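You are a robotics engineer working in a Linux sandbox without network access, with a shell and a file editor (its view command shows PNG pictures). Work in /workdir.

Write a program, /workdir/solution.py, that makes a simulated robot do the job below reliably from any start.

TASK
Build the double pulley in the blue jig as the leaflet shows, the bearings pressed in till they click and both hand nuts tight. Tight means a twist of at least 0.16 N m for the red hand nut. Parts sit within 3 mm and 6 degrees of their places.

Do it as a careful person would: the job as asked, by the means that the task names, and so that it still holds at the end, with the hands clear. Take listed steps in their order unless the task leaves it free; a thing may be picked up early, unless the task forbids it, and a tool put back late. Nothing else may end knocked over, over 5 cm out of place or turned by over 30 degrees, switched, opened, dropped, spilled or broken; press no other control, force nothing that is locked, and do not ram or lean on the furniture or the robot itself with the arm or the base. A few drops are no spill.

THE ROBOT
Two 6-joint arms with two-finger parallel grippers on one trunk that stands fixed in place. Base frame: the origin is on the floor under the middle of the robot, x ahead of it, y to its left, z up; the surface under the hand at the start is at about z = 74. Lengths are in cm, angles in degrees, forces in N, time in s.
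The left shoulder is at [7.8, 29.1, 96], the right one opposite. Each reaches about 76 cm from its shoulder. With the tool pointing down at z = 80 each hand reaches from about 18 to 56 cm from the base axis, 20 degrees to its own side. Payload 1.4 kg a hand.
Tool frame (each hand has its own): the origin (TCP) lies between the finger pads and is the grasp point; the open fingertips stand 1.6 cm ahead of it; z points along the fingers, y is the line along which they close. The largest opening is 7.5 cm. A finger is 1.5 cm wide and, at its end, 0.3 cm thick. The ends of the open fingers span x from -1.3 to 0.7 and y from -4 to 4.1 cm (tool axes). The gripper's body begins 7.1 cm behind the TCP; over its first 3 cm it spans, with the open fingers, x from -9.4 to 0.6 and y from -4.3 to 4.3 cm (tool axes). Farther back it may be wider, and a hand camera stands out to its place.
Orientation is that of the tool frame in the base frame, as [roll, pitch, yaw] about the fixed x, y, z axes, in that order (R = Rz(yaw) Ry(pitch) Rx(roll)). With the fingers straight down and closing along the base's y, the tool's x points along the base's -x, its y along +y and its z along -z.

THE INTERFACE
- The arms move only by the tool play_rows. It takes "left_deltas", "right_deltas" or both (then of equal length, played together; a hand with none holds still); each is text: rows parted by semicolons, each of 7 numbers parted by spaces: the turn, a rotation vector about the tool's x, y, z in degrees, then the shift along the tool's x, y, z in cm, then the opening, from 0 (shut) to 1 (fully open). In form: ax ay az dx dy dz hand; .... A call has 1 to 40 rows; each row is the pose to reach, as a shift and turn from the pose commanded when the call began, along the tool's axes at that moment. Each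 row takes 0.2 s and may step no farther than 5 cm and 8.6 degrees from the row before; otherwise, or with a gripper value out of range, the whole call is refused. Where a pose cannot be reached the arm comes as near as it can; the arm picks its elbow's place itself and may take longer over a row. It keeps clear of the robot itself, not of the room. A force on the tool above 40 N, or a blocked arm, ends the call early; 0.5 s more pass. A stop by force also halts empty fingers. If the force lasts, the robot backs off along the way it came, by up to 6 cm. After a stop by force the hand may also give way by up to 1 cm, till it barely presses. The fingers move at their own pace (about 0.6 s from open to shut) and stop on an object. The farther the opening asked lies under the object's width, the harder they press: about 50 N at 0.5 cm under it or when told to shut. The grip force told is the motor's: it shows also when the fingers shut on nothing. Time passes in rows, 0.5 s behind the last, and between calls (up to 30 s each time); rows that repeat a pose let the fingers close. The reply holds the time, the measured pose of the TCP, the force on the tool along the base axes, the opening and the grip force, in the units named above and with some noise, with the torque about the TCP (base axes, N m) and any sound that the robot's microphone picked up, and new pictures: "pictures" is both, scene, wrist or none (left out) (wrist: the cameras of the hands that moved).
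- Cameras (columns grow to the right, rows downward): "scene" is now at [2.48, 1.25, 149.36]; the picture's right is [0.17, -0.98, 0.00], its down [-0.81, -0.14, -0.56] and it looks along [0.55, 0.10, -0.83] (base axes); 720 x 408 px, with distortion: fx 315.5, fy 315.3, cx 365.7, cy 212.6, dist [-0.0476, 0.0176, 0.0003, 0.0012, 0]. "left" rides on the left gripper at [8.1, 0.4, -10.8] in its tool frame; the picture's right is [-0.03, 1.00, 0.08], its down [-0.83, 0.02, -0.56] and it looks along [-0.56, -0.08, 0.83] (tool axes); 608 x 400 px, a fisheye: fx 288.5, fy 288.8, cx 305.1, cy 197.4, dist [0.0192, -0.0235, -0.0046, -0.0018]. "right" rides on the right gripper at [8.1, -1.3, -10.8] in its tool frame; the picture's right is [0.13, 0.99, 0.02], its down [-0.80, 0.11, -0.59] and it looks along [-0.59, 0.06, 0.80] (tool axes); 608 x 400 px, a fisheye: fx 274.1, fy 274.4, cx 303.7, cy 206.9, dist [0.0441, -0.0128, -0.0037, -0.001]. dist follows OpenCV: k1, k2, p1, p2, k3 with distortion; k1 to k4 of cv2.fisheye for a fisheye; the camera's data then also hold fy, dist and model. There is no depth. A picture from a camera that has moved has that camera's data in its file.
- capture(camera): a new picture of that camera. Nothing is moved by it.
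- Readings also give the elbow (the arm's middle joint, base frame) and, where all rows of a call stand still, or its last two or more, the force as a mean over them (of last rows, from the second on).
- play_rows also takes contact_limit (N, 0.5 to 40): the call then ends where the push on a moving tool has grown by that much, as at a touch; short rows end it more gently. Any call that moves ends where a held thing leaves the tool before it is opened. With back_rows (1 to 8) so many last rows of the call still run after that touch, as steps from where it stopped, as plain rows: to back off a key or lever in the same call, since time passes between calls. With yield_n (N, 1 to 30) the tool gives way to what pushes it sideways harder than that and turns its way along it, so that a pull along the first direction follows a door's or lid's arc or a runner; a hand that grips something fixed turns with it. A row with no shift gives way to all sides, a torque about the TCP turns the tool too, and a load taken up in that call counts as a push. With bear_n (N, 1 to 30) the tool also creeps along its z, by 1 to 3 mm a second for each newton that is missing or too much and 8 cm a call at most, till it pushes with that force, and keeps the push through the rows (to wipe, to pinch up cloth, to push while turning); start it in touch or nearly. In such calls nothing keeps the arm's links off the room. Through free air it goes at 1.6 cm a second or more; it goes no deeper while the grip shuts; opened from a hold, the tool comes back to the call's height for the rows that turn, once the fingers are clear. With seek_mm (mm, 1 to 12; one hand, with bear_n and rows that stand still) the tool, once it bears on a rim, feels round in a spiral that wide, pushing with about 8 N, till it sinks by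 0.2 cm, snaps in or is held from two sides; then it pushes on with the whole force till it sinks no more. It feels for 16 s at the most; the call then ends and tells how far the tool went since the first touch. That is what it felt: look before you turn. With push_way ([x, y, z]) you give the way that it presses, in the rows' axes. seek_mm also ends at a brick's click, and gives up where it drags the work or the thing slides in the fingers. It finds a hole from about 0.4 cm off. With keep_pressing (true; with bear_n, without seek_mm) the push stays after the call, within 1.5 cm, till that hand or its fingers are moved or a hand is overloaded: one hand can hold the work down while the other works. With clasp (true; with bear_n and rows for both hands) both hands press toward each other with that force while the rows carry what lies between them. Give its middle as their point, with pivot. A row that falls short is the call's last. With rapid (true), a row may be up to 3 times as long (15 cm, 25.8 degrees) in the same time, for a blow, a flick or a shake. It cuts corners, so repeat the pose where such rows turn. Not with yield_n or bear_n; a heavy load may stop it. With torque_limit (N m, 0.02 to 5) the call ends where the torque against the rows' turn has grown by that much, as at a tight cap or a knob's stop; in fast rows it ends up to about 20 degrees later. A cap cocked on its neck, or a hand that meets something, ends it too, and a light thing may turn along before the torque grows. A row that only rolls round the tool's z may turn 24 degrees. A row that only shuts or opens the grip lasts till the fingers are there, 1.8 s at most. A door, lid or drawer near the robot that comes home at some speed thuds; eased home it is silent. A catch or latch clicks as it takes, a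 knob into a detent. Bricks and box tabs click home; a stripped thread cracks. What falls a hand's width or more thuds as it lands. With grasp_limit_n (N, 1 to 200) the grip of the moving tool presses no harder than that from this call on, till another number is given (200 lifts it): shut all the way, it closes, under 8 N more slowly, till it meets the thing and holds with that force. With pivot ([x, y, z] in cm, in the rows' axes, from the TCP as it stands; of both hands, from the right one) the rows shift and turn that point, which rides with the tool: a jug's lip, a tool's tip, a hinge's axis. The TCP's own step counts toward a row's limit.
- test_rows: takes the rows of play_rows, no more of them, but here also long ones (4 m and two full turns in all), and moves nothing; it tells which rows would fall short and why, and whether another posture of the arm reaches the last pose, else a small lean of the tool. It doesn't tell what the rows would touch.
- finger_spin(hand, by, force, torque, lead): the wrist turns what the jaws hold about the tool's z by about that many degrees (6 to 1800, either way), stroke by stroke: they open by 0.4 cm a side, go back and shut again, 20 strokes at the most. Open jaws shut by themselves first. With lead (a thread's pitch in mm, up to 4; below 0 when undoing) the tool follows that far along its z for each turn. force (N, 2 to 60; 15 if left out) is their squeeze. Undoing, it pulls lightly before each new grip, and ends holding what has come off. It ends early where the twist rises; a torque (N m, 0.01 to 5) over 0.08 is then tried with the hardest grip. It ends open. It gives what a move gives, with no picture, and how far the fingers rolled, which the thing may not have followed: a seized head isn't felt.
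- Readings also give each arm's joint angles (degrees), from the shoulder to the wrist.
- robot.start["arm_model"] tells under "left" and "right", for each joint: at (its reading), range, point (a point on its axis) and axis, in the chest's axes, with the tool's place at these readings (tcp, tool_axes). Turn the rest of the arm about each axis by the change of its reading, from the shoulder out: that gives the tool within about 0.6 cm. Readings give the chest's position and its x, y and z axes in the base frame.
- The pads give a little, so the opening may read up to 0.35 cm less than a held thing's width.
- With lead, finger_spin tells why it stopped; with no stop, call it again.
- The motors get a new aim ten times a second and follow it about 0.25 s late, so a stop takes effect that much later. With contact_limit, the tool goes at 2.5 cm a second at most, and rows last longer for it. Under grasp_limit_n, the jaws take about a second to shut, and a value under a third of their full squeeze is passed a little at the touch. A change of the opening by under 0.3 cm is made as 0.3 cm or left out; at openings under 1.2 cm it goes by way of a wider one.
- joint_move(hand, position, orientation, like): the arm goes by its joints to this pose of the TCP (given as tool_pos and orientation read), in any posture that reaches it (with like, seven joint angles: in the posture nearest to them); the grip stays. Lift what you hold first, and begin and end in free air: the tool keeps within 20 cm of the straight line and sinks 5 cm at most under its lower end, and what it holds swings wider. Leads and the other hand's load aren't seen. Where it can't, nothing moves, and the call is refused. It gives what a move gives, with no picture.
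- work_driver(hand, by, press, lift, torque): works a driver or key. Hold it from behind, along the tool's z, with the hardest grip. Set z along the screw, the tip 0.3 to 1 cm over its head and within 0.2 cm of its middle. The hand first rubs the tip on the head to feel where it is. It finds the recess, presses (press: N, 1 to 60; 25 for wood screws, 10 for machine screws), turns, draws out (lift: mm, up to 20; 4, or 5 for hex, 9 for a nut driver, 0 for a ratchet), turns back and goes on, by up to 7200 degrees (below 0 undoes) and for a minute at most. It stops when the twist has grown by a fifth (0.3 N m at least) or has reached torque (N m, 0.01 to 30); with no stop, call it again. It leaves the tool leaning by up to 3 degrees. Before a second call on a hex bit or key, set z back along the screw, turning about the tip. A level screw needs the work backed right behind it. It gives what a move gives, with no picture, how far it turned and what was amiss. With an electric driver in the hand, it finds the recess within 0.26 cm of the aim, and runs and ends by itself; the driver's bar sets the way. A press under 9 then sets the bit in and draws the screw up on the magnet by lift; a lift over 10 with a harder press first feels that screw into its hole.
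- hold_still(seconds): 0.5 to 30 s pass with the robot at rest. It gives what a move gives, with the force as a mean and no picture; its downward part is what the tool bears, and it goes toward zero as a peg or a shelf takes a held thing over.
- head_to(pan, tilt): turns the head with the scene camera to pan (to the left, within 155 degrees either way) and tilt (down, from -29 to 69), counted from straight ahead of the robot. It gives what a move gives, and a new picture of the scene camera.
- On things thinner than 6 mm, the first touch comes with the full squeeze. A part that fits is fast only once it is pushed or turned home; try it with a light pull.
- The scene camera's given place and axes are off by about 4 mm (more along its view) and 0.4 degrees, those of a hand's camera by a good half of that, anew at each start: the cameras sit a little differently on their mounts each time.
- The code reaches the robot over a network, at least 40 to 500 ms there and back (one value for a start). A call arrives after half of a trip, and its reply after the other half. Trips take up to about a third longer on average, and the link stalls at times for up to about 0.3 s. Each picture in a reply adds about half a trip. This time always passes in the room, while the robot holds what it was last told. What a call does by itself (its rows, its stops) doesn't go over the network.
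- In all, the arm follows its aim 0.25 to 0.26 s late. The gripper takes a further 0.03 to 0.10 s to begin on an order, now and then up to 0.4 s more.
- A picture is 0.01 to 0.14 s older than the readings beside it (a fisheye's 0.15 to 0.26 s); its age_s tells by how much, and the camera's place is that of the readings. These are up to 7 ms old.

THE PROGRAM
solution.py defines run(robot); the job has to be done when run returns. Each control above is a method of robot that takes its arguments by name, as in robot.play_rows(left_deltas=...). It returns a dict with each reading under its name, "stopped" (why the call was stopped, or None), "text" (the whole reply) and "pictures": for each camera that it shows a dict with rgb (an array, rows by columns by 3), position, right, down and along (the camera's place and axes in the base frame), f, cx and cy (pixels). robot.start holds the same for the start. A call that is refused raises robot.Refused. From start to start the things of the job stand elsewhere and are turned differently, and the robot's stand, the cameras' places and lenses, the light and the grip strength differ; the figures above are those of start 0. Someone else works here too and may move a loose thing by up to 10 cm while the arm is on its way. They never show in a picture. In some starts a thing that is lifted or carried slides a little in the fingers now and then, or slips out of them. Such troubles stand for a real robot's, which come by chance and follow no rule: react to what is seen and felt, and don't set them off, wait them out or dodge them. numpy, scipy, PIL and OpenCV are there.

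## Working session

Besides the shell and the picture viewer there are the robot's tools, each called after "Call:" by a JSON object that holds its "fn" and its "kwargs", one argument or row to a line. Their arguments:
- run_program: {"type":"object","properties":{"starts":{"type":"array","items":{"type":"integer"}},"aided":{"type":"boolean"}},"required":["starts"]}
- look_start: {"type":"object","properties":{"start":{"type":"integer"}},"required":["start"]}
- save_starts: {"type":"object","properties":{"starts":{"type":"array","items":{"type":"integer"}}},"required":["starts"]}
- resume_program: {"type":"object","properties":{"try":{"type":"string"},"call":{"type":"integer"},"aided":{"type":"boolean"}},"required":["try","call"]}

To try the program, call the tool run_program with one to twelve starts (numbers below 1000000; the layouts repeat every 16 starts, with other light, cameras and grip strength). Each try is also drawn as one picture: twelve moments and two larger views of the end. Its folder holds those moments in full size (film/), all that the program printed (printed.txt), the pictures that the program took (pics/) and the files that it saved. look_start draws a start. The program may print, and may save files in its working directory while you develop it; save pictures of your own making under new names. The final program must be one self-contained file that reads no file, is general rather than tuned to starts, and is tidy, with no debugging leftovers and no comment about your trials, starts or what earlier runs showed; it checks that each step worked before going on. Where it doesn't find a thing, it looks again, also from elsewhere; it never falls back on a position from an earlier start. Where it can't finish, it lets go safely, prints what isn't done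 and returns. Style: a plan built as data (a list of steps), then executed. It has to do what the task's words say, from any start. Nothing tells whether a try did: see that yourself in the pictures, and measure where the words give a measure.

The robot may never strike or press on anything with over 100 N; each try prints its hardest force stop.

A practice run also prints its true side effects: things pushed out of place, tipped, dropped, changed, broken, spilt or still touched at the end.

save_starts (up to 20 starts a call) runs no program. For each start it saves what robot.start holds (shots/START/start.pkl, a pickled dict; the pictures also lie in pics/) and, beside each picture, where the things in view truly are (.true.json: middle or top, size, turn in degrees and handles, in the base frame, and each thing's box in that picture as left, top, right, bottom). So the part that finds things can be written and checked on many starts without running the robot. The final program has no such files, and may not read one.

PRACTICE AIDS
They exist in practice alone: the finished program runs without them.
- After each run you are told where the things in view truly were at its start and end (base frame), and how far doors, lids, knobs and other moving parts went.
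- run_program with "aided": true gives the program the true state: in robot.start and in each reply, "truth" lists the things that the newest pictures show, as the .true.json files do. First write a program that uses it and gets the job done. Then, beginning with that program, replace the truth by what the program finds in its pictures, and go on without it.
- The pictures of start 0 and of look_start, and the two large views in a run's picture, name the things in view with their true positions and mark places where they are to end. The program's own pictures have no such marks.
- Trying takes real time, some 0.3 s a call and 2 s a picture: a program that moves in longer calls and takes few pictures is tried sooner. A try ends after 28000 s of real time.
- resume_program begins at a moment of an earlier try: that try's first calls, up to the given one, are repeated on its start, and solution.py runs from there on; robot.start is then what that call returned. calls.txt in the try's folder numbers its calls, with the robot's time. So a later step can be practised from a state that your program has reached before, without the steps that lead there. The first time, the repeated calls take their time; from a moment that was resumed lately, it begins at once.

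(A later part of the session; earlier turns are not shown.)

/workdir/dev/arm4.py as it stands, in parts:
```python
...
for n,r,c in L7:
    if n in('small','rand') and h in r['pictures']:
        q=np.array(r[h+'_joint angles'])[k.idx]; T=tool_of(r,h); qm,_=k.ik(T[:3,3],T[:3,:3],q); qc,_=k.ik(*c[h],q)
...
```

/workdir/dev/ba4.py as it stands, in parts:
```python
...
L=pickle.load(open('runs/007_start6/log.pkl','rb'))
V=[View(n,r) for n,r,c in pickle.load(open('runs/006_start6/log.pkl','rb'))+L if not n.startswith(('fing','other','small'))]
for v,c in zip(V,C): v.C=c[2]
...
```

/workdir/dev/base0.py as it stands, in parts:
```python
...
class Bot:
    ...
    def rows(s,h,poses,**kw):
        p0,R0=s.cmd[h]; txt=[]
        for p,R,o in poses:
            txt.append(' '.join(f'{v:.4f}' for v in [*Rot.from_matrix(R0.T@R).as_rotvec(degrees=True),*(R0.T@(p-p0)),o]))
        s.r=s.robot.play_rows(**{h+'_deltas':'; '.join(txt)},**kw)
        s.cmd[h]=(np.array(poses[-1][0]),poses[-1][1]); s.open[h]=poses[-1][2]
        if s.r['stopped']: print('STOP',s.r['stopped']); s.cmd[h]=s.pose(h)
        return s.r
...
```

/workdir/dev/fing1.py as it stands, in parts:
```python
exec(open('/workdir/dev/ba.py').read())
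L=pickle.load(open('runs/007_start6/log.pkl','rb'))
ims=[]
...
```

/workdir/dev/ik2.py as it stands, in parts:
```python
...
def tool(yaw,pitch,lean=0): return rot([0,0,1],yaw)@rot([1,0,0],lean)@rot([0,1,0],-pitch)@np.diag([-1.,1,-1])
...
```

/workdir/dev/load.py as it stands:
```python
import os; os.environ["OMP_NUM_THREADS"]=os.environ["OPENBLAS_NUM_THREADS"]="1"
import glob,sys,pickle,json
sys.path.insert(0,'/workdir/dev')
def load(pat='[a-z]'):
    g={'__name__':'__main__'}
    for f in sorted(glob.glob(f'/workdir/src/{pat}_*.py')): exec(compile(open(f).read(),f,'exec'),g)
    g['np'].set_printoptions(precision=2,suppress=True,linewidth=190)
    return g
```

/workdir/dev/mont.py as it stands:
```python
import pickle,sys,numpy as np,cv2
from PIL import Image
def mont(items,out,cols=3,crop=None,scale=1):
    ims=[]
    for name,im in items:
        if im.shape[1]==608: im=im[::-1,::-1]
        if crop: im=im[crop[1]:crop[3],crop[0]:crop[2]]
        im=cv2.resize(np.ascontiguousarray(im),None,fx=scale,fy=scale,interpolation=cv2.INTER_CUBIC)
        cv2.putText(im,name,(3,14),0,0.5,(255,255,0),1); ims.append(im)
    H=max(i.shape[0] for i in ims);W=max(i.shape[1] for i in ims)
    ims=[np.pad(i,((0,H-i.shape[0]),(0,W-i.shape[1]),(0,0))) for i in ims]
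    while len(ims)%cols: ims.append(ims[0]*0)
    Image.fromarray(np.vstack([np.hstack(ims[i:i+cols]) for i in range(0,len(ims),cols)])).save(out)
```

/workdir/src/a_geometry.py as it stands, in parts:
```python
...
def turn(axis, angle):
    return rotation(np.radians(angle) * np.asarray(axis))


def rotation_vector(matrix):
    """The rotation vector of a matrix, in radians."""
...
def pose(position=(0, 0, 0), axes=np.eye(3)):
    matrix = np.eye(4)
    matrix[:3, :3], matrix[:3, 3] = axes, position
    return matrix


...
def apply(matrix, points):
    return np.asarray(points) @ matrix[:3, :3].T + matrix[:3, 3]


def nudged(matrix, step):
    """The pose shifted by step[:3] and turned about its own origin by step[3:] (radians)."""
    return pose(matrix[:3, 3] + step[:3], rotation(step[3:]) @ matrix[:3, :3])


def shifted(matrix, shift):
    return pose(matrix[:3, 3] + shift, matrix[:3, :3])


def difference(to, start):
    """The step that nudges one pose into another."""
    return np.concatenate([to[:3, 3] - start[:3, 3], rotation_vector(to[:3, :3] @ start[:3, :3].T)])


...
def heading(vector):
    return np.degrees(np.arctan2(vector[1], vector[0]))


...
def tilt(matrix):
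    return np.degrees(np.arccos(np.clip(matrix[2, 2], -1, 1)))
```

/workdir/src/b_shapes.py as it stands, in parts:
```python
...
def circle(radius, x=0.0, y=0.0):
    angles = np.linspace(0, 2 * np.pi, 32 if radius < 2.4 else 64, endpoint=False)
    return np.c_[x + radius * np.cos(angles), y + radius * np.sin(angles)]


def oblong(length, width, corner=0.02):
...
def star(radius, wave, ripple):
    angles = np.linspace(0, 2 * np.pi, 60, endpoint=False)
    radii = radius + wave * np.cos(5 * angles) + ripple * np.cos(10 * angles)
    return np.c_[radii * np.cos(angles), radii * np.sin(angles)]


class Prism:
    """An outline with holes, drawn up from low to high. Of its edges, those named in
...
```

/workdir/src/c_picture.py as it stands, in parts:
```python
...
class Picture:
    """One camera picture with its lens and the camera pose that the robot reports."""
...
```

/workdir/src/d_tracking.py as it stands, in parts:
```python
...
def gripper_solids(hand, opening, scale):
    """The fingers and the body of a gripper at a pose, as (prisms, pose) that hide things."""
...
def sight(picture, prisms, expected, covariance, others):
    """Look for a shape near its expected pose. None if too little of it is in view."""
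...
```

```bash
cd /workdir
cat > src/b_sizes.py <<'EOF'
@dataclass(eq=False)
class Kind:
    """A kind of part at its nominal size. It looks the same again after a turn by `period`."""
    name: str
    prisms: list
    outline: np.ndarray
    height: float
    period: float = 0.0


STUD, PIN = 4.6, 1.3
FLOOR, PLATE_TOP, STUD_TOP = 1.83, 0.4, 6.45
BOTH = (1, -1)

JIG = Kind("jig", [
    Prism(BLUE, oblong(23.0, 9.95, 0.3), 0.05, FLOOR),
    Prism(BLUE, oblong(15.14, 5.54), FLOOR, 2.44, [oblong(14.36, 4.76)]),
    *[Prism(STEEL, circle(0.62, 10.2 * x, 3.7 * y), FLOOR, 2.07, shows="top") for x in BOTH for y in BOTH],
    *[Prism(STEEL, circle(0.4, 10.2 * x, 3.7 * y), FLOOR, 2.23, shows="") for x in BOTH for y in BOTH],
], oblong(23.0, 10.0), 2.45, 180)
PLATE = Kind("studded plate", [
    Prism(STEEL, oblong(13.9, 4.28, 0.69), 0, 0.39, shows="top"),
    *[Prism(STEEL, circle(0.453, STUD * x), PLATE_TOP, 5.08, shows="bottom sides") for x in BOTH],
    *[Prism(STEEL, circle(0.48, STUD * x), 5.08, 6.36, shows="bottom sides") for x in BOTH],
    *[Prism(STEEL, circle(0.4, STUD * x), 6.36, STUD_TOP, shows="top") for x in BOTH],
    *[Prism(STEEL, circle(0.272, 0, PIN * y), PLATE_TOP, 2.05) for y in BOTH],
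], oblong(14.0, 4.4), STUD_TOP, 180)
GUARD = Kind("guard", [
    Prism(ORANGE, oblong(1.394, 4.18, 0.08), 0.04, 4.13, [circle(0.35, 0, PIN * y) for y in BOTH]),
], oblong(1.4, 4.2), 4.15, 180)
BUSH = Kind("bush", [
    Prism(BRASS, circle(1.28), 0, 0.67, [circle(0.5)]),
    Prism(BRASS, circle(0.83), 0.67, 2.085, [circle(0.5)], "top sides"),
], circle(1.3), 2.15)
WHEEL = Kind("wheel", [
    Prism(BLACK, circle(3.5), 0.065, 0.085, [circle(0.95)], "top"),
    Prism(BLACK, circle(2.8), 0.1, 2.05, [circle(1.37)], ""),
    Prism(BLACK, circle(3.5), 1.91, 2.06, [circle(1.37)], "top"),
], circle(3.5), 2.2)
BEARING = Kind("bearing", [
    Prism(STEEL, circle(1.3), 0.05, 0.9, [circle(0.52)], ""),
    Prism(RED, circle(1.16), 0.96, 0.97, [circle(0.7)], "top"),
], circle(1.3), 1.0)
SPACER = Kind("spacer", [
    Prism(WHITE, circle(0.96), 0.05, 0.9, [circle(0.51)]),
], circle(0.95), 1.0)
COVER = Kind("drilled plate", [
    Prism(STEEL, oblong(13.92, 4.355), 0, 0.4, [circle(0.54, STUD * x) for x in BOTH], "top bottom"),
], oblong(14.0, 4.4), 0.4, 180)
NUT = Kind("hand nut", [
    Prism(RED, circle(1.1), 0.08, 1.12, [circle(0.525)], "bottom sides"),
    Prism(RED, star(1.752, 0.291, 0.026), 1.12, 2.23, [circle(0.525)]),
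], circle(2.07), 2.4, 72)

# A finger in the tool's axes: seen from the front (outward from its pad, z) and its pad (x, z).
FINGER_FRONT = np.array([[0.0, 1.62], [0.1, -1.0], [0.35, -6.0], [2.5, -6.0], [2.5, -5.0], [0.8, -1.0], [0.3, 1.62]])
FINGER_PAD = np.array([[0.65, 1.62], [0.65, -6.0], [-9.4, -6.0], [-9.4, -4.6], [-6.0, -3.7], [-3.5, -2.0],
                       [-2.0, -0.6], [-0.5, 1.62]])


EOF
cat > src/e_kinematics.py <<'EOF'
# --------------------------------------------------------------------------------------
# The arms' geometry. Both arms are described with the same joint directions.
# --------------------------------------------------------------------------------------

SHOULDERS = {"left": np.array([6.0, 30.0, 96.0]), "right": np.array([6.0, -30.0, 96.0])}
JOINT_AXES = np.array([Z, Y, Y, Y, X, Z])
LINKS = np.array([[2, 0, 0], [0, 0, 26.4], [-6, 0, 24.5], [0, 0, 7.4], [0, 0, 0], [4.4, 0, 16.63]])
JOINT_RANGES = np.array([[-140, 140], [-88, 118], [14, 170], [-88, 88], [-88, 88], [-118, 118]])
FINGERS_DOWN = np.diag([-1.0, 1.0, -1.0])


def tool_axes(yaw, pitch):
    """Fingers that close level, turned by yaw and pointing forward from straight down by pitch."""
    return turn(Z, yaw) @ turn(Y, -pitch) @ FINGERS_DOWN


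def link_frames(side, angles):
    """The frames at the six joints and, last, that of the tool."""
    frames = [pose(SHOULDERS[side])]
    for axis, angle, link in zip(JOINT_AXES, angles, LINKS):
        axes = turn(axis, angle)
        frames.append(frames[-1] @ pose(axes @ link, axes))
    return frames


def joint_angles(side, tools):
    """The joint angles for one or many tool poses. Out of reach, the elbow's is out of its range."""
    axes = tools[..., :3, :3]
    wrist = tools[..., :3, 3] - axes @ LINKS[5] - SHOULDERS[side]
    swing = np.arctan2(wrist[..., 1], wrist[..., 0])
    cosine, sine = np.cos(swing)[..., None], np.sin(swing)[..., None]
    ahead, aside = cosine * axes[..., 0, :] + sine * axes[..., 1, :], cosine * axes[..., 1, :] - sine * axes[..., 0, :]
    slope = np.arctan2(ahead[..., 2], axes[..., 2, 2]) % (2 * np.pi)
    out = np.hypot(wrist[..., 0], wrist[..., 1]) - LINKS[0, 0] - LINKS[3, 2] * np.sin(slope)
    up = wrist[..., 2] - LINKS[3, 2] * np.cos(slope)
    upper, fore = np.linalg.norm(LINKS[1:3], axis=1)
    stretch = (out ** 2 + up ** 2 - upper ** 2 - fore ** 2) / (2 * upper * fore)
    bend = np.arccos(np.clip(stretch, -1, 1))
    shoulder = np.arctan2(out, up) - np.arctan2(fore * np.sin(bend), upper + fore * np.cos(bend))
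    elbow = bend - np.arctan2(LINKS[2, 0], LINKS[2, 2]) - np.maximum(stretch - 1, 0)
    return np.degrees(np.stack([swing, shoulder, elbow, slope - shoulder - elbow,
                                -np.arcsin(np.clip(aside[..., 2], -1, 1)),
                                np.arctan2(aside[..., 0], aside[..., 1])], axis=-1))


def joint_margin(angles):
    """How far the joint that is nearest to an end of its range still is from it."""
    return np.minimum(angles - JOINT_RANGES[:, 0], JOINT_RANGES[:, 1] - angles).min(axis=-1)


EOF
cat > src/f_belief.py <<'EOF'
# --------------------------------------------------------------------------------------
# The belief: one Kalman filter over where the things are and how the robot misreads itself.
# --------------------------------------------------------------------------------------

UNKNOWNS = 160
JOINT_OFFSETS = np.radians([0.6, 1.0, 1.0, 3.5, 1.8, 1.8])
JOINT_PLAY = np.radians([0.17, 0.06, 0.08, 0.15, 0.2, 0.2])
PLAY_TRAVEL = np.array([0.3, 5, 5, 5, 1, 1])


def spread(across, upward, tilting, turning):
    """Standard deviations for the six steps of a pose, from cm and degrees."""
    return np.r_[across, across, upward, np.radians([tilting, tilting, turning])]


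class Estimate:
    """A pose, with the step that it takes for each change of the belief's unknowns."""

    def __init__(self, place, slope=None):
        self.place = place
        self.slope = np.zeros((6, UNKNOWNS)) if slope is None else slope

    def __matmul__(self, other):
        axes = self.place[:3, :3]
        slope = self.slope + np.vstack([axes @ other.slope[:3], axes @ other.slope[3:]])
        slope[:3] += np.cross(self.slope[3:].T, axes @ other.place[:3, 3]).T
        return Estimate(self.place @ other.place, slope)

    def inverse(self):
        back = Estimate(inverse(self.place))
        return Estimate(back.place, -(back @ self @ back).slope)


@dataclass(eq=False)
class Thing:
    """A part. Its pose is kept relative to what carries it: the table (None), a hand or a thing."""
    kind: Kind
    unknowns: slice
    local: np.ndarray = None
    carrier: object = None


class Belief:
    def __init__(self):
        self.mean, self.covariance = np.zeros(UNKNOWNS), np.zeros((UNKNOWNS, UNKNOWNS))
        self.used, self.things, self.angles = 0, [], {}
        self.size, self.level = self.reserve([0.03]).start, self.reserve([0.8]).start
        self.mean[[self.size, self.level]] = 0.96, 74.0
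        self.mounts = {"scene": self.reserve(spread(0.4, 0.6, 0.4, 0.4))}
        self.bases, self.offsets, self.plays, self.sags = {}, {}, {}, {}
        for side in SHOULDERS:
            self.mounts[side] = self.reserve(spread(0.15, 0.25, 0.25, 0.25))
            self.bases[side] = self.reserve(spread(0.6, 0.6, 0.3, 0.0))
            self.offsets[side], self.plays[side] = self.reserve(JOINT_OFFSETS), self.reserve(JOINT_PLAY)
            self.sags[side] = self.reserve(np.radians([0.5, 0.5, 1.0, 1.0]))
            self.centre_readings(side)

    def reserve(self, deviations):
        block = slice(self.used, self.used + len(deviations))
        self.used = block.stop
        self.loosen(block, deviations)
        return block

    def loosen(self, block, deviations):
        self.covariance[block, block] += np.diag(np.square(deviations))

    def derive(self, block, slope):
        """Let a block of unknowns follow from the others as the slope says."""
        self.covariance[block] = slope @ self.covariance
        self.covariance[:, block] = self.covariance @ slope.T

    def centre_readings(self, side):
        """The joints' offsets turn a hand far more than they shift it, so the arm's base makes up for them."""
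        self.angles[side] = joint_angles(side, pose(SHOULDERS[side] + [30, 0, -12], FINGERS_DOWN))
        shift = slice(self.bases[side].start, self.bases[side].start + 3)
        slope = np.eye(UNKNOWNS)[shift]
        slope[:, self.offsets[side]] = -0.9 * self.frame(side).slope[:3, self.offsets[side]]
        self.derive(shift, slope)

    def learn(self, rows, values):
        """Take in that rows @ (change of the unknowns) = values, to a noise of one."""
        shared = self.covariance @ rows.T
        gain = np.linalg.solve(rows @ shared + np.eye(len(rows)), shared.T).T
        self.mean = self.mean + gain @ values
        reduced = self.covariance - gain @ shared.T
        self.covariance = (reduced + reduced.T) / 2

    @property
    def scale(self):
        return self.mean[self.size]

    @property
    def table(self):
        return self.mean[self.level]

    def adjusted(self, place, block):
        return Estimate(nudged(place, self.mean[block]), np.eye(6, UNKNOWNS, block.start))

    def scaled(self, place):
        """A pose given in the parts' nominal lengths."""
        estimate = Estimate(pose(place[:3, 3] * self.scale, place[:3, :3]))
        estimate.slope[:3, self.size] = place[:3, 3]
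        return estimate

    def unscaled(self, estimate):
        position, slope = estimate.place[:3, 3] / self.scale, estimate.slope.copy()
        slope[:3, self.size] -= position
        slope[:3] /= self.scale
        return Estimate(pose(position, estimate.place[:3, :3]), slope)

    def read(self, side, angles):
        """Take a new reading of an arm. A joint that has moved may lie anywhere in its play again."""
        kept = np.exp(-np.abs(angles - self.angles[side]) / PLAY_TRAVEL - np.abs(angles - self.angles[side]).max() / 20)
        block = self.plays[side]
        self.derive(block, kept[:, None] * np.eye(6, UNKNOWNS, block.start))
        self.loosen(block, JOINT_PLAY * np.sqrt(1 - kept ** 2))
        self.mean[block] *= kept
        self.angles[side] = angles

    def misreading(self, side, angles):
        """How the true joint angles differ from read ones, as a slope against the unknowns."""
        slope = np.eye(6, UNKNOWNS, self.offsets[side].start) + np.eye(6, UNKNOWNS, self.plays[side].start)
        slope[1:5, self.sags[side]] = np.diag(np.sin(np.radians([*np.cumsum(angles[1:4]), angles[4]])))
        return slope

    def hand(self, side):
        misreading = self.misreading(side, self.angles[side])
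        *joints, tool = link_frames(side, self.angles[side] + np.degrees(misreading @ self.mean))
        axes = np.array([joint[:3, :3] @ axis for joint, axis in zip(joints, JOINT_AXES)])
        levers = tool[:3, 3] - np.array(joints)[:, :3, 3]
        return self.base(side) @ Estimate(tool, np.c_[np.cross(axes, levers), axes].T @ misreading)

    def base(self, side):
        return self.adjusted(pose(SHOULDERS[side]), self.bases[side]) @ Estimate(pose(-SHOULDERS[side]))

    def angles_for(self, side, tools):
        """The joint readings at which the tool is truly at one or many poses."""
        angles = joint_angles(side, inverse(self.base(side).place) @ tools)
        return angles - np.degrees(self.misreading(side, angles.reshape(-1, 6).mean(axis=0)) @ self.mean)

    def frame(self, what):
        """The true pose of the table top (None), of a hand or of a thing."""
        if what is None:
            table = Estimate(pose(self.table * Z))
            table.slope[2, self.level] = 1
            return table
        if what in SHOULDERS:
            return self.hand(what)
        return self.frame(what.carrier) @ self.adjusted(what.local, what.unknowns)

    def place(self, what):
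        return self.frame(what).place

    def relative(self, what, to):
        return self.frame(to).inverse() @ self.frame(what)

    def doubt(self, estimate):
        return estimate.slope @ self.covariance @ estimate.slope.T

    def add(self, kind):
        self.things.append(Thing(kind, self.reserve(np.zeros(6))))
        return self.things[-1]

    def known(self):
        return [thing for thing in self.things if thing.local is not None]

    def put(self, thing, carrier, local, deviations):
        """Set a thing on a carrier; the deviations, in the base's axes, add to those of the estimate."""
        axes = np.kron(np.eye(2), self.place(carrier)[:3, :3])
        self.derive(thing.unknowns, local.slope)
        self.covariance[thing.unknowns, thing.unknowns] += axes.T @ np.diag(np.square(deviations)) @ axes
        self.mean[thing.unknowns] = 0
        thing.carrier, thing.local = carrier, local.place

    def hand_over(self, thing, carrier, deviations):
        self.put(thing, carrier, self.relative(thing, carrier), deviations)

    def unsettle(self, thing, deviations):
        self.hand_over(thing, thing.carrier, deviations)


EOF
```

```text
(no output)
```

```bash
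cd /workdir && cat > src/g_robot.py <<'EOF'
# --------------------------------------------------------------------------------------
# Moving the arms. Goals are true poses; the belief turns them into what the motors read.
# --------------------------------------------------------------------------------------

FULL_OPENING = 7.5
FRICTION_LAG = np.array([0.26, 0.5, 0.4, 0.33, 0.2, 0.29])
BACKLASH = np.array([0.17, 0, 0, 0, 0.1, 0.1])


class Setback(Exception):
    """A step went wrong and has to be tried afresh."""


class Body:
    """The robot, its latest readings and the belief that they feed."""

    def __init__(self, robot):
        self.robot, self.belief, self.reply = robot, Belief(), robot.start
        self.arms = {side: Arm(self, side) for side in SHOULDERS}

    def call(self, control, **arguments):
        try:
            self.reply = getattr(self.robot, control)(**arguments)
        except self.robot.Refused as refusal:
            raise Setback(f"the robot refused {control}: {refusal}") from refusal
        for side, arm in self.arms.items():
            self.belief.read(side, arm.angles)
        return self.reply


class Arm:
    def __init__(self, body, side):
        self.body, self.belief, self.side = body, body.belief, side
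        self.command, self.gap = self.reading, FULL_OPENING

    def sensed(self, name):
        return np.asarray(self.body.reply[f"{self.side}_{name}"], float)

    @property
    def reading(self):
        return pose(self.sensed("tool_pos"), Rotation.from_euler("xyz", self.sensed("orientation"), True).as_matrix())

    @property
    def angles(self):
        return joint_angles(self.side, self.reading)

    @property
    def opening(self):
        return float(self.sensed("opening"))

    @property
    def place(self):
        return self.belief.place(self.side)

    def play(self, commands, gaps=None, **options):
        """Send poses as the motors read them, one a row. Returns why it stopped, or None."""
        gaps = np.broadcast_to(self.gap if gaps is None else gaps, len(commands))
        for first in range(0, len(commands), 40):
            rows = []
            for command, self.gap in zip(commands[first:first + 40], gaps[first:first + 40]):
                step = inverse(self.command) @ command
                rows.append([*np.degrees(rotation_vector(step[:3, :3])), *step[:3, 3], np.clip(self.gap / FULL_OPENING, 0, 1)])
            text = "; ".join(" ".join(f"{value:.4f}" for value in row) for row in rows)
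            stopped = self.body.call("play_rows", **{f"{self.side}_deltas": text}, **options)["stopped"]
            self.command = self.reading if stopped else command
            if stopped:
                return stopped
        return None

    def play_angles(self, path, gaps=None, **options):
        return self.play([link_frames(self.side, angles)[-1] for angles in path], gaps, **options)

    def grip(self, gap, **options):
        self.play([self.command] * 2, gap, **options)

    def swing(self, goals, gap=None):
        """Move briskly by the joints through true poses."""
        path = [joint_angles(self.side, self.command)]
        for goal in goals:
            start, end = path[-1], self.belief.angles_for(self.side, goal)
            tools = [link_frames(self.side, angles)[-1] for angles in np.linspace(start, end, 7)]
            steps = np.array([difference(*pair) for pair in itertools.pairwise(tools)]).reshape(-1, 2, 3)
            count = int(6 * (np.linalg.norm(steps, axis=2) / [2.2, 5.0]).max()) + 2
            path += [start + (end - start) * share for share in eased(count)]
        if self.play_angles(path[1:] + path[-1:], gap):
            raise Setback(f"the {self.side} arm met something on its way")

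    def glide(self, goal, gap=None, stride=0.5, **options):
        """Move on a straight line to a true pose, leading each joint by its friction."""
        start, step = self.place, difference(goal, self.place)
        count = int(max(np.linalg.norm(step[:3]) / stride, np.degrees(np.linalg.norm(step[3:])) / 4)) + 3
        path = self.belief.angles_for(self.side, np.array([nudged(start, step * share) for share in [0, *eased(count)]]))
        way = np.tanh(np.diff(path, axis=0) / np.diff([0, *eased(count)])[:, None] / 0.08)
        return self.play_angles([*(path[1:] + FRICTION_LAG * way), path[-1] + FRICTION_LAG * way[-1], path[-1]], gap, **options)

    def park(self):
        outward = np.sign(SHOULDERS[self.side][1])
        self.swing([pose([22, 55 * outward, 98], tool_axes(55 * outward, 0))])


def eased(count):
    """Shares of a way, from just after 0 up to 1, that start and end gently."""
    return (1 - np.cos(np.linspace(0, np.pi, count + 1)[1:])) / 2


EOF
cat > src/h_eyes.py <<'EOF'
# --------------------------------------------------------------------------------------
# Looking: every picture refines the belief by the known things in it.
# --------------------------------------------------------------------------------------

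CLEAREST_FIRST = [NUT, WHEEL, GUARD, JIG, BUSH, BEARING, SPACER, PLATE, COVER]


class View:
    """A picture, tied to the belief about the camera that took it."""

    def __init__(self, body, camera, data):
        self.belief, self.camera, self.picture = body.belief, camera, Picture(data)
        self.arm = body.arms.get(camera)
        self.mount = inverse(self.arm.reading) @ self.picture.reported if self.arm else self.picture.reported
        self.seen = {}

    def eye(self):
        mounted = Estimate(self.mount) @ self.belief.adjusted(np.eye(4), self.belief.mounts[self.camera])
        return self.belief.frame(self.camera) @ mounted if self.arm else mounted

    def local(self, estimate):
        return self.belief.unscaled(self.eye().inverse() @ estimate)

    def solids(self, without=None):
        eye = self.eye().inverse()
        solids = [(thing.kind.prisms, self.belief.unscaled(eye @ self.belief.frame(thing)).place)
                  for thing in self.belief.known() if thing is not without]
        if self.arm:
            solids += gripper_solids(eye.place @ self.arm.place, self.arm.opening, self.belief.scale)
        return solids

    def accept(self, sighting, expected):
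        self.belief.learn(sighting.rows @ expected.slope,
                          sighting.values - sighting.rows @ difference(expected.place, sighting.place))

    def track(self, thing):
        """Look for a thing where it should be, and learn from it if it is there."""
        expected = self.local(self.belief.frame(thing))
        sighting = sight(self.picture, thing.kind.prisms, expected.place, self.belief.doubt(expected), self.solids(thing))
        self.seen[thing] = sighting
        if self.shows(thing):
            self.accept(sighting, expected)

    def shows(self, thing):
        sighting = self.seen.get(thing)
        return sighting is not None and sighting.quality > 0.45 and sighting.surprise < 4.5

    def track_all(self):
        for thing in sorted(self.belief.known(), key=lambda thing: CLEAREST_FIRST.index(thing.kind)):
            self.track(thing)
        return self

    def track_fingers(self):
        """Learn how the camera sits on the gripper from where the fingertips show."""
        (fronts, place), _ = gripper_solids(np.eye(4), self.arm.opening, 1.0)
        tips = [Prism(BLACK, front.starts[front.starts[:, 1] > -2], 0.6, 0.65, shows="top") for front in fronts[1:]]
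        expected = self.eye().inverse() @ self.belief.frame(self.camera) @ Estimate(place)
        sighting = sight(self.picture, tips, expected.place, self.belief.doubt(expected), [])
        if sighting and sighting.quality > 0.3 and sighting.surprise < 4.5:
            self.accept(sighting, expected)
        return sighting


def look(body, camera):
    return View(body, camera, body.robot.capture(camera=camera)["pictures"][camera]).track_all()


EOF
cat > dev/t1.py <<'EOF'
# replay of exploration pictures through the belief
import sys,time; sys.path.insert(0,'/workdir/dev')
from load import *; g=load('[a-h]'); globals().update(g)
KINDS=[PLATE,GUARD,COVER,BUSH,WHEEL,SPACER,BUSH,WHEEL,SPACER,BEARING,NUT,BEARING,NUT]
L=pickle.load(open('runs/007_start6/log.pkl','rb')); L6=pickle.load(open('runs/006_start6/log.pkl','rb'))
class R: start=L[0][1]
body=Body(R); b=body.belief; truth=L[1][1]['truth']; rng=np.random.default_rng(0)
for k,t in zip(KINDS,truth): b.put(b.add(k),None,Estimate(pose([*(t['centre'][:2]+rng.normal(size=2)*.3),1.15 if k is COVER else 0],turn(Z,t['yaw']))),spread(.5,.1 if k is COVER else 0,0,3))
jig=b.add(JIG); b.put(jig,None,Estimate(pose([45.58,4.66,0],turn(Z,91.1))),spread(.5,0,0,2))
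for n,r,c in L+L6:
    if n.startswith(('other','small','fing0')): continue
    body.reply=r
    for s,a in body.arms.items(): b.read(s,a.angles)
    cam,d=list(r['pictures'].items())[0]; t0=time.time(); v=View(body,cam,d)
    if n=='fing1': s=v.track_fingers(); print('fingers',s.quality,s.surprise,s.count,b.mean[b.mounts[cam]]*[1,1,1,57,57,57],np.sqrt(np.diag(b.covariance))[b.mounts[cam]]*[1,1,1,57,57,57])
    v.track_all()
    e=np.array([b.place(th)[:2,3]-t['centre'][:2] for th,t in zip(b.things,truth[:13])])
    print(n,cam[0],f'{time.time()-t0:.1f}s s{b.scale:.3f} z{b.table:.2f}',e.mean(0),e.std(0),' '.join(f'{t.kind.name[:3]}{s.quality:.1f}/{s.surprise:.0f}' for t,s in v.seen.items() if s and not v.shows(t)),sum(v.shows(t) for t in v.seen))
for s in SHOULDERS: print(np.degrees(b.mean[b.offsets[s]]),np.degrees(b.mean[b.sags[s]]),b.mean[b.bases[s]]*[1,1,1,57,57,57],b.mean[b.mounts[s]]*[1,1,1,57,57,57])
EOF
python3 dev/t1.py | awk 'NR<14 || NR%4==0 || NR>78'
```

```text
scene-22 s 0.3s s0.965 z73.92 [-0.06  0.04] [0.09 0.12] bea0.1/1 bea0.2/0 12
scene0 s 0.3s s0.965 z73.81 [-0.08  0.02] [0.09 0.11] bea0.1/0 bea0.2/0 12
scene22 s 0.2s s0.966 z73.81 [-0.08  0.03] [0.09 0.11] bea0.1/1 bea0.2/0 12
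fingers 0.5371630607225748 1.1645629728508995 118 [ 0.05  0.07 -0.22 -0.09  0.07  0.03] [0.06 0.06 0.04 0.2  0.21 0.13]
fing1 l 0.2s s0.967 z73.60 [-0.08  0.04] [0.09 0.11]  3
fingers 0.5300340264745014 1.1393019348147504 118 [ 0.05  0.08 -0.22 -0.13  0.08  0.09] [0.05 0.05 0.03 0.18 0.19 0.1 ]
fing1 l 0.1s s0.967 z73.59 [-0.08  0.04] [0.09 0.11]  3
fingers 0.509050709878266 1.2609297248937537 132 [-0.08 -0.08 -0.12 -0.08 -0.    0.23] [0.05 0.05 0.04 0.2  0.2  0.13]
fing1 r 0.2s s0.966 z73.75 [-0.09  0.04] [0.09 0.11] dri0.7/5 2
fingers 0.5039288578934721 1.5653955864724975 132 [-0.1  -0.1  -0.11 -0.2   0.05  0.25] [0.05 0.04 0.03 0.17 0.18 0.1 ]
fing1 r 0.1s s0.966 z73.76 [-0.08  0.04] [0.09 0.1 ] dri0.7/5 2
rand l 0.2s s0.968 z73.81 [-0.04  0.06] [0.08 0.09]  8
rand l 0.2s s0.970 z73.68 [0.   0.06] [0.07 0.06]  6
rand l 0.2s s0.973 z73.61 [0.11 0.06] [0.06 0.08]  7
rand l 0.2s s0.974 z73.56 [0.14 0.06] [0.06 0.09]  6
rand l 0.2s s0.973 z73.60 [0.13 0.05] [0.06 0.09]  9
rand l 0.2s s0.974 z73.61 [0.14 0.05] [0.06 0.09]  9
rand l 0.3s s0.974 z73.58 [0.18 0.05] [0.07 0.11] dri0.4/0 12
rand r 0.3s s0.974 z73.27 [0.17 0.03] [0.06 0.1 ]  11
rand r 0.1s s0.974 z73.28 [0.15 0.03] [0.06 0.1 ]  2
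rand r 0.3s s0.973 z73.30 [0.14 0.03] [0.06 0.09] bea0.4/1 bea0.4/0 11
rand r 0.1s s0.974 z73.30 [0.14 0.04] [0.06 0.09]  1
rand r 0.2s s0.974 z73.32 [0.13 0.03] [0.06 0.09]  11
plate0_0 l 0.1s s0.974 z73.31 [0.14 0.04] [0.06 0.09] jig0.7/5 bus0.7/5 stu0.9/8 2
guard1_1 l 0.3s s0.973 z73.33 [0.11 0.03] [0.06 0.08]  12
plate2_2 r 0.1s s0.973 z73.31 [0.12 0.03] [0.06 0.08] dri0.7/5 3
wheel4_0 l 0.2s s0.973 z73.31 [0.12 0.04] [0.06 0.08] bea0.4/0 7
spacer5_1 l 0.2s s0.974 z73.29 [0.14 0.04] [0.06 0.09]  7
bearing11_0 l 0.2s s0.974 z73.28 [0.16 0.05] [0.07 0.1 ]  6
nut12_0 r 0.3s s0.974 z73.31 [0.14 0.04] [0.06 0.09]  8
nut12_1 r 0.2s s0.973 z73.33 [0.12 0.04] [0.06 0.08]  7
nut12_2 r 0.3s s0.973 z73.34 [0.11 0.04] [0.06 0.08] han0.6/7 jig0.6/6 7
jig_0 l 0.2s s0.973 z73.34 [0.11 0.04] [0.06 0.08] dri0.4/0 6
jig_1 l 0.2s s0.973 z73.34 [0.11 0.04] [0.06 0.08]  7
jig_2 l 0.2s s0.973 z73.34 [0.11 0.04] [0.06 0.08]  6
[-0.19  0.26 -0.15  2.88 -0.76  0.8 ] [ 0.12  0.06  0.8  -0.26] [ 1.27 -0.03 -0.12  0.19 -0.33  0.  ] [ 0.04  0.1  -0.21 -0.08  0.11  0.13]
[ 0.22 -1.52  1.77 -5.62  1.45  1.27] [1.31 0.41 1.01 0.47] [-1.18  0.24  0.49  0.19 -0.32  0.  ] [-0.13 -0.04 -0.06  0.04  0.19  0.24]
```

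```bash
cd /workdir && cat > dev/xbase.py <<'EOF'

# ---- dev scaffolding ----
import pickle,time,copy
np.set_printoptions(linewidth=200,formatter={'float':lambda v:f'{v:5.2f}'})
KINDS=[PLATE,GUARD,COVER,BUSH,WHEEL,SPACER,BUSH,WHEEL,SPACER,BEARING,NUT,BEARING,NUT]
TN={PLATE:'studded side plate',GUARD:'orange cable guard',COVER:'drilled side plate',BUSH:'brass bush',WHEEL:'black pulley wheel',SPACER:'white spacer',BEARING:'ball bearing',NUT:'red hand nut'}
class Rec:
    def __init__(s,robot): s.r=robot; s.start=robot.start; s.Refused=robot.Refused; s.log=[]; s.truth=robot.start.get('truth',[]); s.n=0
    def __getattr__(s,name):
        def f(**kw):
            r=getattr(s.r,name)(**kw); s.log.append((name,kw,r)); s.n+=1
            if r.get('pictures') and 'truth' in r: s.truth=r['truth']
            extra=[l for l in r['text'].split('\n') if not l.startswith(('left_','right_','clock','chest','head pan','taken','played'))]
            if extra or r.get('stopped'): print('   >>',s.n,name,r.get('stopped'),extra)
            return r
        return f
PINCH=np.array([-.1,0,1.0])
def hold_pose(xy,low,yaw,pitch):
    R=tool_axes(yaw,pitch); drop=-((np.array([[.65,0,1.62],[-.5,0,1.62]])-PINCH)@R[2]).min()
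    return pose(np.r_[xy,low+drop]-R@PINCH,R)
def tr(body,th):
    P=body.belief.place(th); c=apply(P,[0,0,th.kind.height/2*body.belief.scale])
    ts=[t for t in body.robot.truth if t['name']==TN.get(th.kind)]
    if not ts: return f'{th.kind.name} {c} no truth'
    t=min(ts,key=lambda t:np.linalg.norm(c-t['centre']))
    return f"{th.kind.name} {c} y{heading(P[:3,0]):.1f} t{tilt(P):.1f} true {t['centre']} y{t['yaw']:.0f} t{t['tilt']}"
def see(body,arm,tag,*ths):
    v=look(body,arm.side)
    print(body.robot.n,tag,'F',arm.sensed('wrist_force'),'op',arm.opening,arm.sensed('grasp_force'),*[f"| {tr(body,t)} "+(f"q{v.seen[t].quality:.2f}/{v.seen[t].surprise:.1f}" if v.seen.get(t) else 'unseen') for t in ths]); return v
def save(body,name='state.pkl'):
    b=body.belief; ix={t:i for i,t in enumerate(b.things)}
    pickle.dump(dict(n=body.robot.n,mean=b.mean,cov=b.covariance,angles=b.angles,things=[(t.kind.name,t.local,ix.get(t.carrier,t.carrier)) for t in b.things],arms={s:(a.command,a.gap) for s,a in body.arms.items()}),open(name,'wb')); print('saved',name,'at call',body.robot.n)
def restore(body,d):
    b=body.belief; K={k.name:k for k in KINDS+[JIG]}
    for n,l,c in d['things']: b.add(K[n])
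    for t,(n,l,c) in zip(b.things,d['things']): t.local=l; t.carrier=b.things[c] if isinstance(c,int) else c
    b.mean,b.covariance,b.angles=d['mean'],d['cov'],d['angles']
    for s,a in body.arms.items(): a.command,a.gap=d['arms'][s]
def init(body,jigp):
    b=body.belief
    for a in body.arms.values(): a.park()
    r=body.call('head_to',pan=0,tilt=58)
    for k,t in zip(KINDS,r['truth']): b.put(b.add(k),None,Estimate(pose([*t['centre'][:2],1.15 if k is COVER else 0],turn(Z,t['yaw']))),spread(.1,.1 if k is COVER else 0,0,2))
    jig=b.add(JIG); b.put(jig,None,Estimate(pose([*jigp[:2],0],turn(Z,jigp[2]))),spread(.5,0,0,2))
    b.mean[b.level]=r['truth'][0]['foot_top_z'][0]; b.covariance[b.level,b.level]=.04**2
    View(body,'scene',r['pictures']['scene']).track_all()
    for s in SHOULDERS:
        v=View(body,s,body.robot.capture(camera=s)['pictures'][s]); f=v.track_fingers(); print('fingers',f and f.quality)
def xpick(body,arm,th,grasp,gap,up=4,force=None):
    b=body.belief
    arm.swing([shifted(grasp(),Z*(up+5))],gap); see(body,arm,'over',th)
    arm.glide(shifted(grasp(),Z*up),stride=1); see(body,arm,'near',th)
    for i in range(3):
        arm.glide(grasp()); see(body,arm,'down',th); e=difference(arm.place,grasp()); print('   err',e[:3],np.degrees(e[3:]))
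        if np.abs(e[:3]).max()<.15: break
    arm.grip(0,**({'grasp_limit_n':force} if force else {})); b.unsettle(th,spread(.15,0.01,.5,3)); see(body,arm,'shut',th)
    b.hand_over(th,arm.side,spread(.02,.02,1,1))
    arm.glide(shifted(arm.place,Z*5),stride=1); see(body,arm,'lifted',th)
    print('   in hand',b.relative(th,arm.side).place[:3,3])
def carry(body,arm,th,goal): return goal@inverse(body.belief.relative(th,arm.side).place)
def run(robot):
    robot=Rec(robot); body=Body(robot)
    try: experiment(body)
    finally: pickle.dump(robot.log,open('log.pkl','wb'))
EOF
cat > dev/x1.py <<'EOF'
def experiment(body):
    init(body,(45.58,4.66,91.1)); b=body.belief; arm=body.arms['left']
    plate,guard,cover,bush,wheel,spacer,bush2,wheel2,spacer2,bearing,nut,bearing2,nut2,jig=b.things
    xpick(body,arm,plate,lambda:b.place(plate)@hold_pose([-STUD*b.scale,0],2.5,39,18),4,up=5)
    goal=lambda:b.place(jig)@pose(Z*FLOOR*b.scale,turn(Z,180))
    arm.swing([shifted(carry(body,arm,plate,goal()),Z*5)]); b.unsettle(plate,spread(.05,.05,1,1)); see(body,arm,'overjig',plate,jig)
    for dz in (1.5,1.2,-.2):
        arm.glide(shifted(carry(body,arm,plate,goal()),Z*dz)); see(body,arm,f'dz{dz}',plate,jig); e=difference(b.place(plate),goal()); print('   err',e[:3],np.degrees(e[3:]))
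    arm.grip(3); b.put(plate,jig,b.scaled(pose(Z*FLOOR,turn(Z,180))),spread(.15,.15,.3,1)); see(body,arm,'released',plate,jig)
    arm.glide(shifted(arm.place,Z*7),stride=1); see(body,arm,'left',plate,jig); print(b.relative(plate,jig).place[:3,3]/b.scale)
    xpick(body,arm,bush,lambda:pose(b.place(bush)[:3,3])@hold_pose([0,0],.9,-10,18),4,up=2.5)
    stud=lambda:apply(b.place(plate),np.array([-STUD,0,STUD_TOP])*b.scale)
    R=turn(Z,heading(b.place(bush)[:3,0])-10)
    arm.swing([shifted(arm.place,Z*6),carry(body,arm,bush,pose(stud()+Z*2.5,R))]); see(body,arm,'overstud',bush,plate)
    arm.glide(carry(body,arm,bush,pose(stud()+Z*.7,R))); see(body,arm,'overstud',bush,plate)
    body.call('hold_still',seconds=.5); save(body)
EOF
cat > dev/xb.sh <<'EOF'
#!/bin/bash
# xb.sh experiment.py [state.pkl]
cd /workdir; cat src/[a-j]_*.py dev/xbase.py > solution.py
if [ -n "$2" ]; then echo "import base64; STATE=pickle.loads(base64.b64decode('$(base64 -w0 $2)'))" >> solution.py; fi
cat $1 >> solution.py
EOF
chmod +x dev/xb.sh; dev/xb.sh dev/x1.py; python3 --version
```

```text
Python 3.13.15
```

Call:
{"fn": "run_program", "kwargs": {
  "starts": [6],
  "aided": true
}}

```text
start 6: the program ran to its end; ended at 87 s after 48 calls; force stops 0; side effects: pb bush0 is still touched; picture: runs/010_start6/film.png
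truly, at the start (base frame, cm): studded side plate middle [54.4, 37.4, 76.4], turned -11.0 degrees; orange cable guard middle [33.5, 27.5, 75.3], turned -29.0 degrees; drilled side plate middle [51.9, -21.8, 74.6], turned -65.0 degrees; brass bush middle [46.6, 24.8, 74.3], turned -55.0 degrees; black pulley wheel middle [37.9, 35.9, 74.3], turned -4.0 degrees; white spacer middle [45.1, 19.1, 73.7], turned 48.0 degrees; brass bush middle [31.6, 13.5, 74.3], turned 45.0 degrees; black pulley wheel middle [39.2, -21.2, 74.3], turned 107.0 degrees; white spacer middle [36.8, -9.8, 73.7], turned -110.0 degrees; ball bearing middle [53.0, 8.4, 73.7], turned -149.0 degrees; red hand nut middle [32.4, -31.1, 74.4], turned -173.0 degrees; ball bearing middle [30.9, 8.7, 73.7], turned -105.0 degrees; red hand nut middle [33.0, 0.2, 74.4], turned 67.0 degrees; plate rest middle [52.2, -22.1, 73.8], turned -92.0 degrees
truly, at the end (base frame, cm): studded side plate middle [45.7, 4.7, 78.6], turned -89.0 degrees; orange cable guard middle [33.5, 27.5, 75.3], turned -29.0 degrees; drilled side plate middle [51.9, -21.8, 74.6], turned -65.0 degrees; brass bush middle [45.3, 9.4, 82.8], turned -65.0 degrees; black pulley wheel middle [37.9, 35.9, 74.3], turned -4.0 degrees; white spacer middle [45.1, 19.1, 73.7], turned 48.0 degrees; brass bush middle [31.6, 13.5, 74.3], turned 45.0 degrees; black pulley wheel middle [39.2, -21.2, 74.3], turned 107.0 degrees; white spacer middle [36.8, -9.8, 73.7], turned -110.0 degrees; ball bearing middle [53.0, 8.4, 73.7], turned -149.0 degrees; red hand nut middle [32.4, -31.1, 74.4], turned -173.0 degrees; ball bearing middle [30.9, 8.7, 73.7], turned -105.0 degrees; red hand nut middle [33.0, 0.2, 74.4], turned 67.0 degrees; leaflet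 middle [72.0, 3.9, 86.0], turned -99.0 degrees; plate rest middle [52.2, -22.1, 73.8], turned -92.0 degrees
80] op 2.97 0.1 | studded plate [45.58  4.70 78.21] y-89.1 t0.0 true [45.7, 4.7, 78.6] y-89 t9 q0.43/2.8 | jig [45.58  4.70 74.49] no truth q0.42/2.9
   >> 30 play_rows None ["left joints allow a turn about the tool's z of: [100.0, -140.0]"]
31 left F [-2.50  0.70 -0.30] op 2.97 0.0 | studded plate [45.59  4.70 78.21] y-89.1 t0.0 true [45.7, 4.7, 78.6] y-89 t9 q0.37/2.5 | jig [45.59  4.70 74.49] no truth q0.57/2.6
[ 0.00  0.00  1.83]
   >> 32 play_rows None ["left joints allow a turn about the tool's z of: [120.0, -120.0]"]
33 over F [ 0.80 -0.40  0.20] op 3.97 0.0 | bush [46.69 24.82 74.34] y-56.7 t0.0 true [46.6, 24.8, 74.3] y-55 t0 q0.68/1.1
   >> 34 play_rows None ["left joints allow a turn about the tool's z of: [120.0, -120.0]"]
35 near F [-0.80  0.20 -0.90] op 3.97 0.1 | bush [46.66 24.81 74.34] y-56.5 t0.0 true [46.6, 24.8, 74.3] y-55 t0 q0.71/1.0
   >> 36 play_rows None ["left joints allow a turn about the tool's z of: [120.0, -120.0]"]
37 down F [ 1.50 -0.10 -0.80] op 3.97 0.0 | bush [46.66 24.80 74.34] y-56.4 t0.0 true [46.6, 24.8, 74.3] y-55 t0 q0.63/0.8
   err [-0.12  0.07 -0.17] [ 0.22  0.27 -0.20]
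   >> 38 play_rows None ["left joints allow a turn about the tool's z of: [120.0, -120.0]"]
39 down F [-0.80  0.60  0.30] op 3.97 0.1 | bush [46.66 24.80 74.34] y-56.4 t0.0 true [46.6, 24.8, 74.3] y-55 t0 q0.67/1.0
   err [ 0.04 -0.02  0.06] [-0.03 -0.17  0.04]
   >> 40 play_rows None ["left joints allow a turn about the tool's z of: [120.0, -120.0]"]
41 shut F [ 0.10 -0.30  0.70] op 1.62 57.5 | bush [46.65 24.77 74.34] y-57.3 t0.4 true [46.6, 24.7, 74.3] y-55 t0 q0.64/0.8
   >> 42 play_rows None ["left joints allow a turn about the tool's z of: [120.0, -120.0]"]
43 lifted F [ 0.80 -0.60 -0.50] op 1.62 57.1 | bush [46.57 24.82 79.15] y-56.6 t1.4 true [46.5, 24.7, 79.1] y-55 t0 q0.65/1.1
   in hand [ 0.51 -0.02  2.68]
   >> 44 play_rows None ["left joints allow a turn about the tool's z of: [130.0, -110.0]"]
45 overstud F [-0.30  0.90  0.30] op 1.62 57.0 | bush [45.36  9.40 85.06] y-66.6 t0.3 true [45.3, 9.4, 85.0] y-65 t1 q0.66/3.7 | studded plate [45.45  4.89 78.31] y-89.1 t1.0 true [45.7, 4.7, 78.6] y-89 t9 q0.47/5.5
   >> 46 play_rows None ["left joints allow a turn about the tool's z of: [130.0, -110.0]"]
47 overstud F [ 4.70 -3.10 -1.20] op 1.62 56.4 | bush [45.28  9.48 82.96] y-66.9 t0.5 true [45.3, 9.4, 82.8] y-65 t1 q0.56/4.0 | studded plate [45.44  4.89 78.31] y-89.1 t1.0 true [45.7, 4.7, 78.6] y-89 t9 q0.42/2.3
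saved state.pkl at call 48
```

```bash
cd /workdir && grep -v "joints allow a turn about the tool's z of: \[[-0-9., ]*\]\"\]" runs/010_start6/printed.txt | head -30; ls runs/010_start6/pics | head -40; sed -i "s/'left_','right_'/'left','right'/" dev/xbase.py
cat > dev/pics.py <<'EOF'
import sys,pickle; sys.path.insert(0,'/workdir/dev')
from mont import mont
L=pickle.load(open(f'/workdir/runs/{sys.argv[1]}/log.pkl','rb'))
items=[(n,list(L[int(n)-1][2]['pictures'].values())[0]['rgb']) for n in sys.argv[2:]]
mont(items,'/workdir/dev/v0.png',cols=3 if len(items)>4 else 2,crop=(64,0,544,400))
EOF
python3 dev/pics.py 010_start6 15 17 21 25 27 47
```

```text
fingers 0.6551587712356777
fingers 0.46788112240265717
7 over F [-0.30  0.60 -0.10] op 4.0 0.1 | studded plate [54.43 37.40 76.42] y-10.9 t0.0 true [54.4, 37.4, 76.4] y-11 t0 q0.89/1.1
9 near F [-1.00  0.30 -1.60] op 4.0 0.1 | studded plate [54.39 37.36 76.43] y-11.0 t0.0 true [54.4, 37.4, 76.4] y-11 t0 q0.88/1.8
11 down F [ 3.30  0.30 -0.90] op 4.0 0.0 | studded plate [54.39 37.36 76.43] y-11.1 t0.0 true [54.4, 37.4, 76.4] y-11 t0 q0.84/1.1
   err [-0.01 -0.11  0.15] [-0.13  0.20 -0.23]
13 down F [-1.60 -0.30 -2.60] op 4.0 0.1 | studded plate [54.38 37.36 76.43] y-11.1 t0.0 true [54.4, 37.4, 76.4] y-11 t0 q0.84/0.7
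   err [-0.06 -0.15  0.03] [-0.12  0.17 -0.04]
15 down F [ 5.60  1.60 -1.70] op 4.0 0.1 | studded plate [54.38 37.36 76.43] y-11.1 t0.0 true [54.4, 37.4, 76.4] y-11 t0 q0.85/1.2
   err [ 0.06  0.09  0.06] [ 0.00 -0.14  0.07]
17 shut F [ 0.10  0.20 -0.20] op 0.86 57.5 | studded plate [54.35 37.37 76.43] y-11.3 t0.0 true [54.4, 37.4, 76.4] y-11 t0 q0.87/0.2
19 lifted F [ 1.00  0.30 -1.80] op 0.86 57.0 | studded plate [53.32 37.22 80.20] y-11.3 t2.5 true [53.4, 37.2, 80.1] y-11 t2 q0.83/2.2
   in hand [-2.37 -2.80  5.21]
21 overjig F [-0.20 -0.80 -3.00] op 0.86 57.4 | studded plate [44.85  5.48 81.81] y-88.0 t3.0 true [45.0, 5.3, 81.7] y-88 t3 q0.60/4.1 | jig [45.57  4.70 74.49] no truth q0.48/2.4
23 dz1.5 F [-2.90  1.70 -2.30] op 0.86 57.3 | studded plate [44.99  5.16 79.08] y-89.2 t1.7 true [45.1, 4.9, 79.0] y-89 t2 q0.59/4.8 | jig [45.58  4.70 74.49] no truth q0.51/1.4
   err [-0.65  0.53  0.88] [ 1.15  1.23 -0.14]
25 dz1.2 F [ 2.10 -0.70  1.50] op 0.86 56.8 | studded plate [45.29  4.94 79.13] y-89.2 t1.0 true [45.4, 4.7, 79.0] y-89 t1 q0.63/2.6 | jig [45.58  4.70 74.49] no truth q0.49/0.6
   err [-0.33  0.28  0.92] [ 0.62  0.73 -0.09]
27 dz-0.2 F [-2.60  1.90  6.10] op 0.87 57.1 | studded plate [45.30  4.93 79.08] y-89.1 t0.8 true [45.4, 4.7, 79.0] y-89 t2 q0.66/2.1 | jig [45.58  4.69 74.49] no truth q0.49/2.3
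   err [-0.31  0.25  0.87] [ 0.27  0.72  0.01]
29 released F [-0.50  0.10  1.80] op 2.97 0.1 | studded plate [45.58  4.70 78.21] y-89.1 t0.0 true [45.7, 4.7, 78.6] y-89 t9 q0.43/2.8 | jig [45.58  4.70 74.49] no truth q0.42/2.9
31 left F [-2.50  0.70 -0.30] op 2.97 0.0 | studded plate [45.59  4.70 78.21] y-89.1 t0.0 true [45.7, 4.7, 78.6] y-89 t9 q0.37/2.5 | jig [45.59  4.70 74.49] no truth q0.57/2.6
[ 0.00  0.00  1.83]
33 over F [ 0.80 -0.40  0.20] op 3.97 0.0 | bush [46.69 24.82 74.34] y-56.7 t0.0 true [46.6, 24.8, 74.3] y-55 t0 q0.68/1.1
35 near F [-0.80  0.20 -0.90] op 3.97 0.1 | bush [46.66 24.81 74.34] y-56.5 t0.0 true [46.6, 24.8, 74.3] y-55 t0 q0.71/1.0
37 down F [ 1.50 -0.10 -0.80] op 3.97 0.0 | bush [46.66 24.80 74.34] y-56.4 t0.0 true [46.6, 24.8, 74.3] y-55 t0 q0.63/0.8
   err [-0.12  0.07 -0.17] [ 0.22  0.27 -0.20]
39 down F [-0.80  0.60  0.30] op 3.97 0.1 | bush [46.66 24.80 74.34] y-56.4 t0.0 true [46.6, 24.8, 74.3] y-55 t0 q0.67/1.0
   err [ 0.04 -0.02  0.06] [-0.03 -0.17  0.04]
41 shut F [ 0.10 -0.30  0.70] op 1.62 57.5 | bush [46.65 24.77 74.34] y-57.3 t0.4 true [46.6, 24.7, 74.3] y-55 t0 q0.64/0.8
000_left.json
000_left.png
000_right.json
000_right.png
000_scene.json
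000_scene.png
004_scene.json
004_scene.png
005_left.json
005_left.png
006_right.json
006_right.png
009_left.json
009_left.png
011_left.json
011_left.png
014_left.json
014_left.png
016_left.json
016_left.png
019_left.json
019_left.png
021_left.json
021_left.png
024_left.json
024_left.png
026_left.json
026_left.png
029_left.json
029_left.png
032_left.json
032_left.png
034_left.json
034_left.png
037_left.json
037_left.png
039_left.json
039_left.png
042_left.json
042_left.png
```

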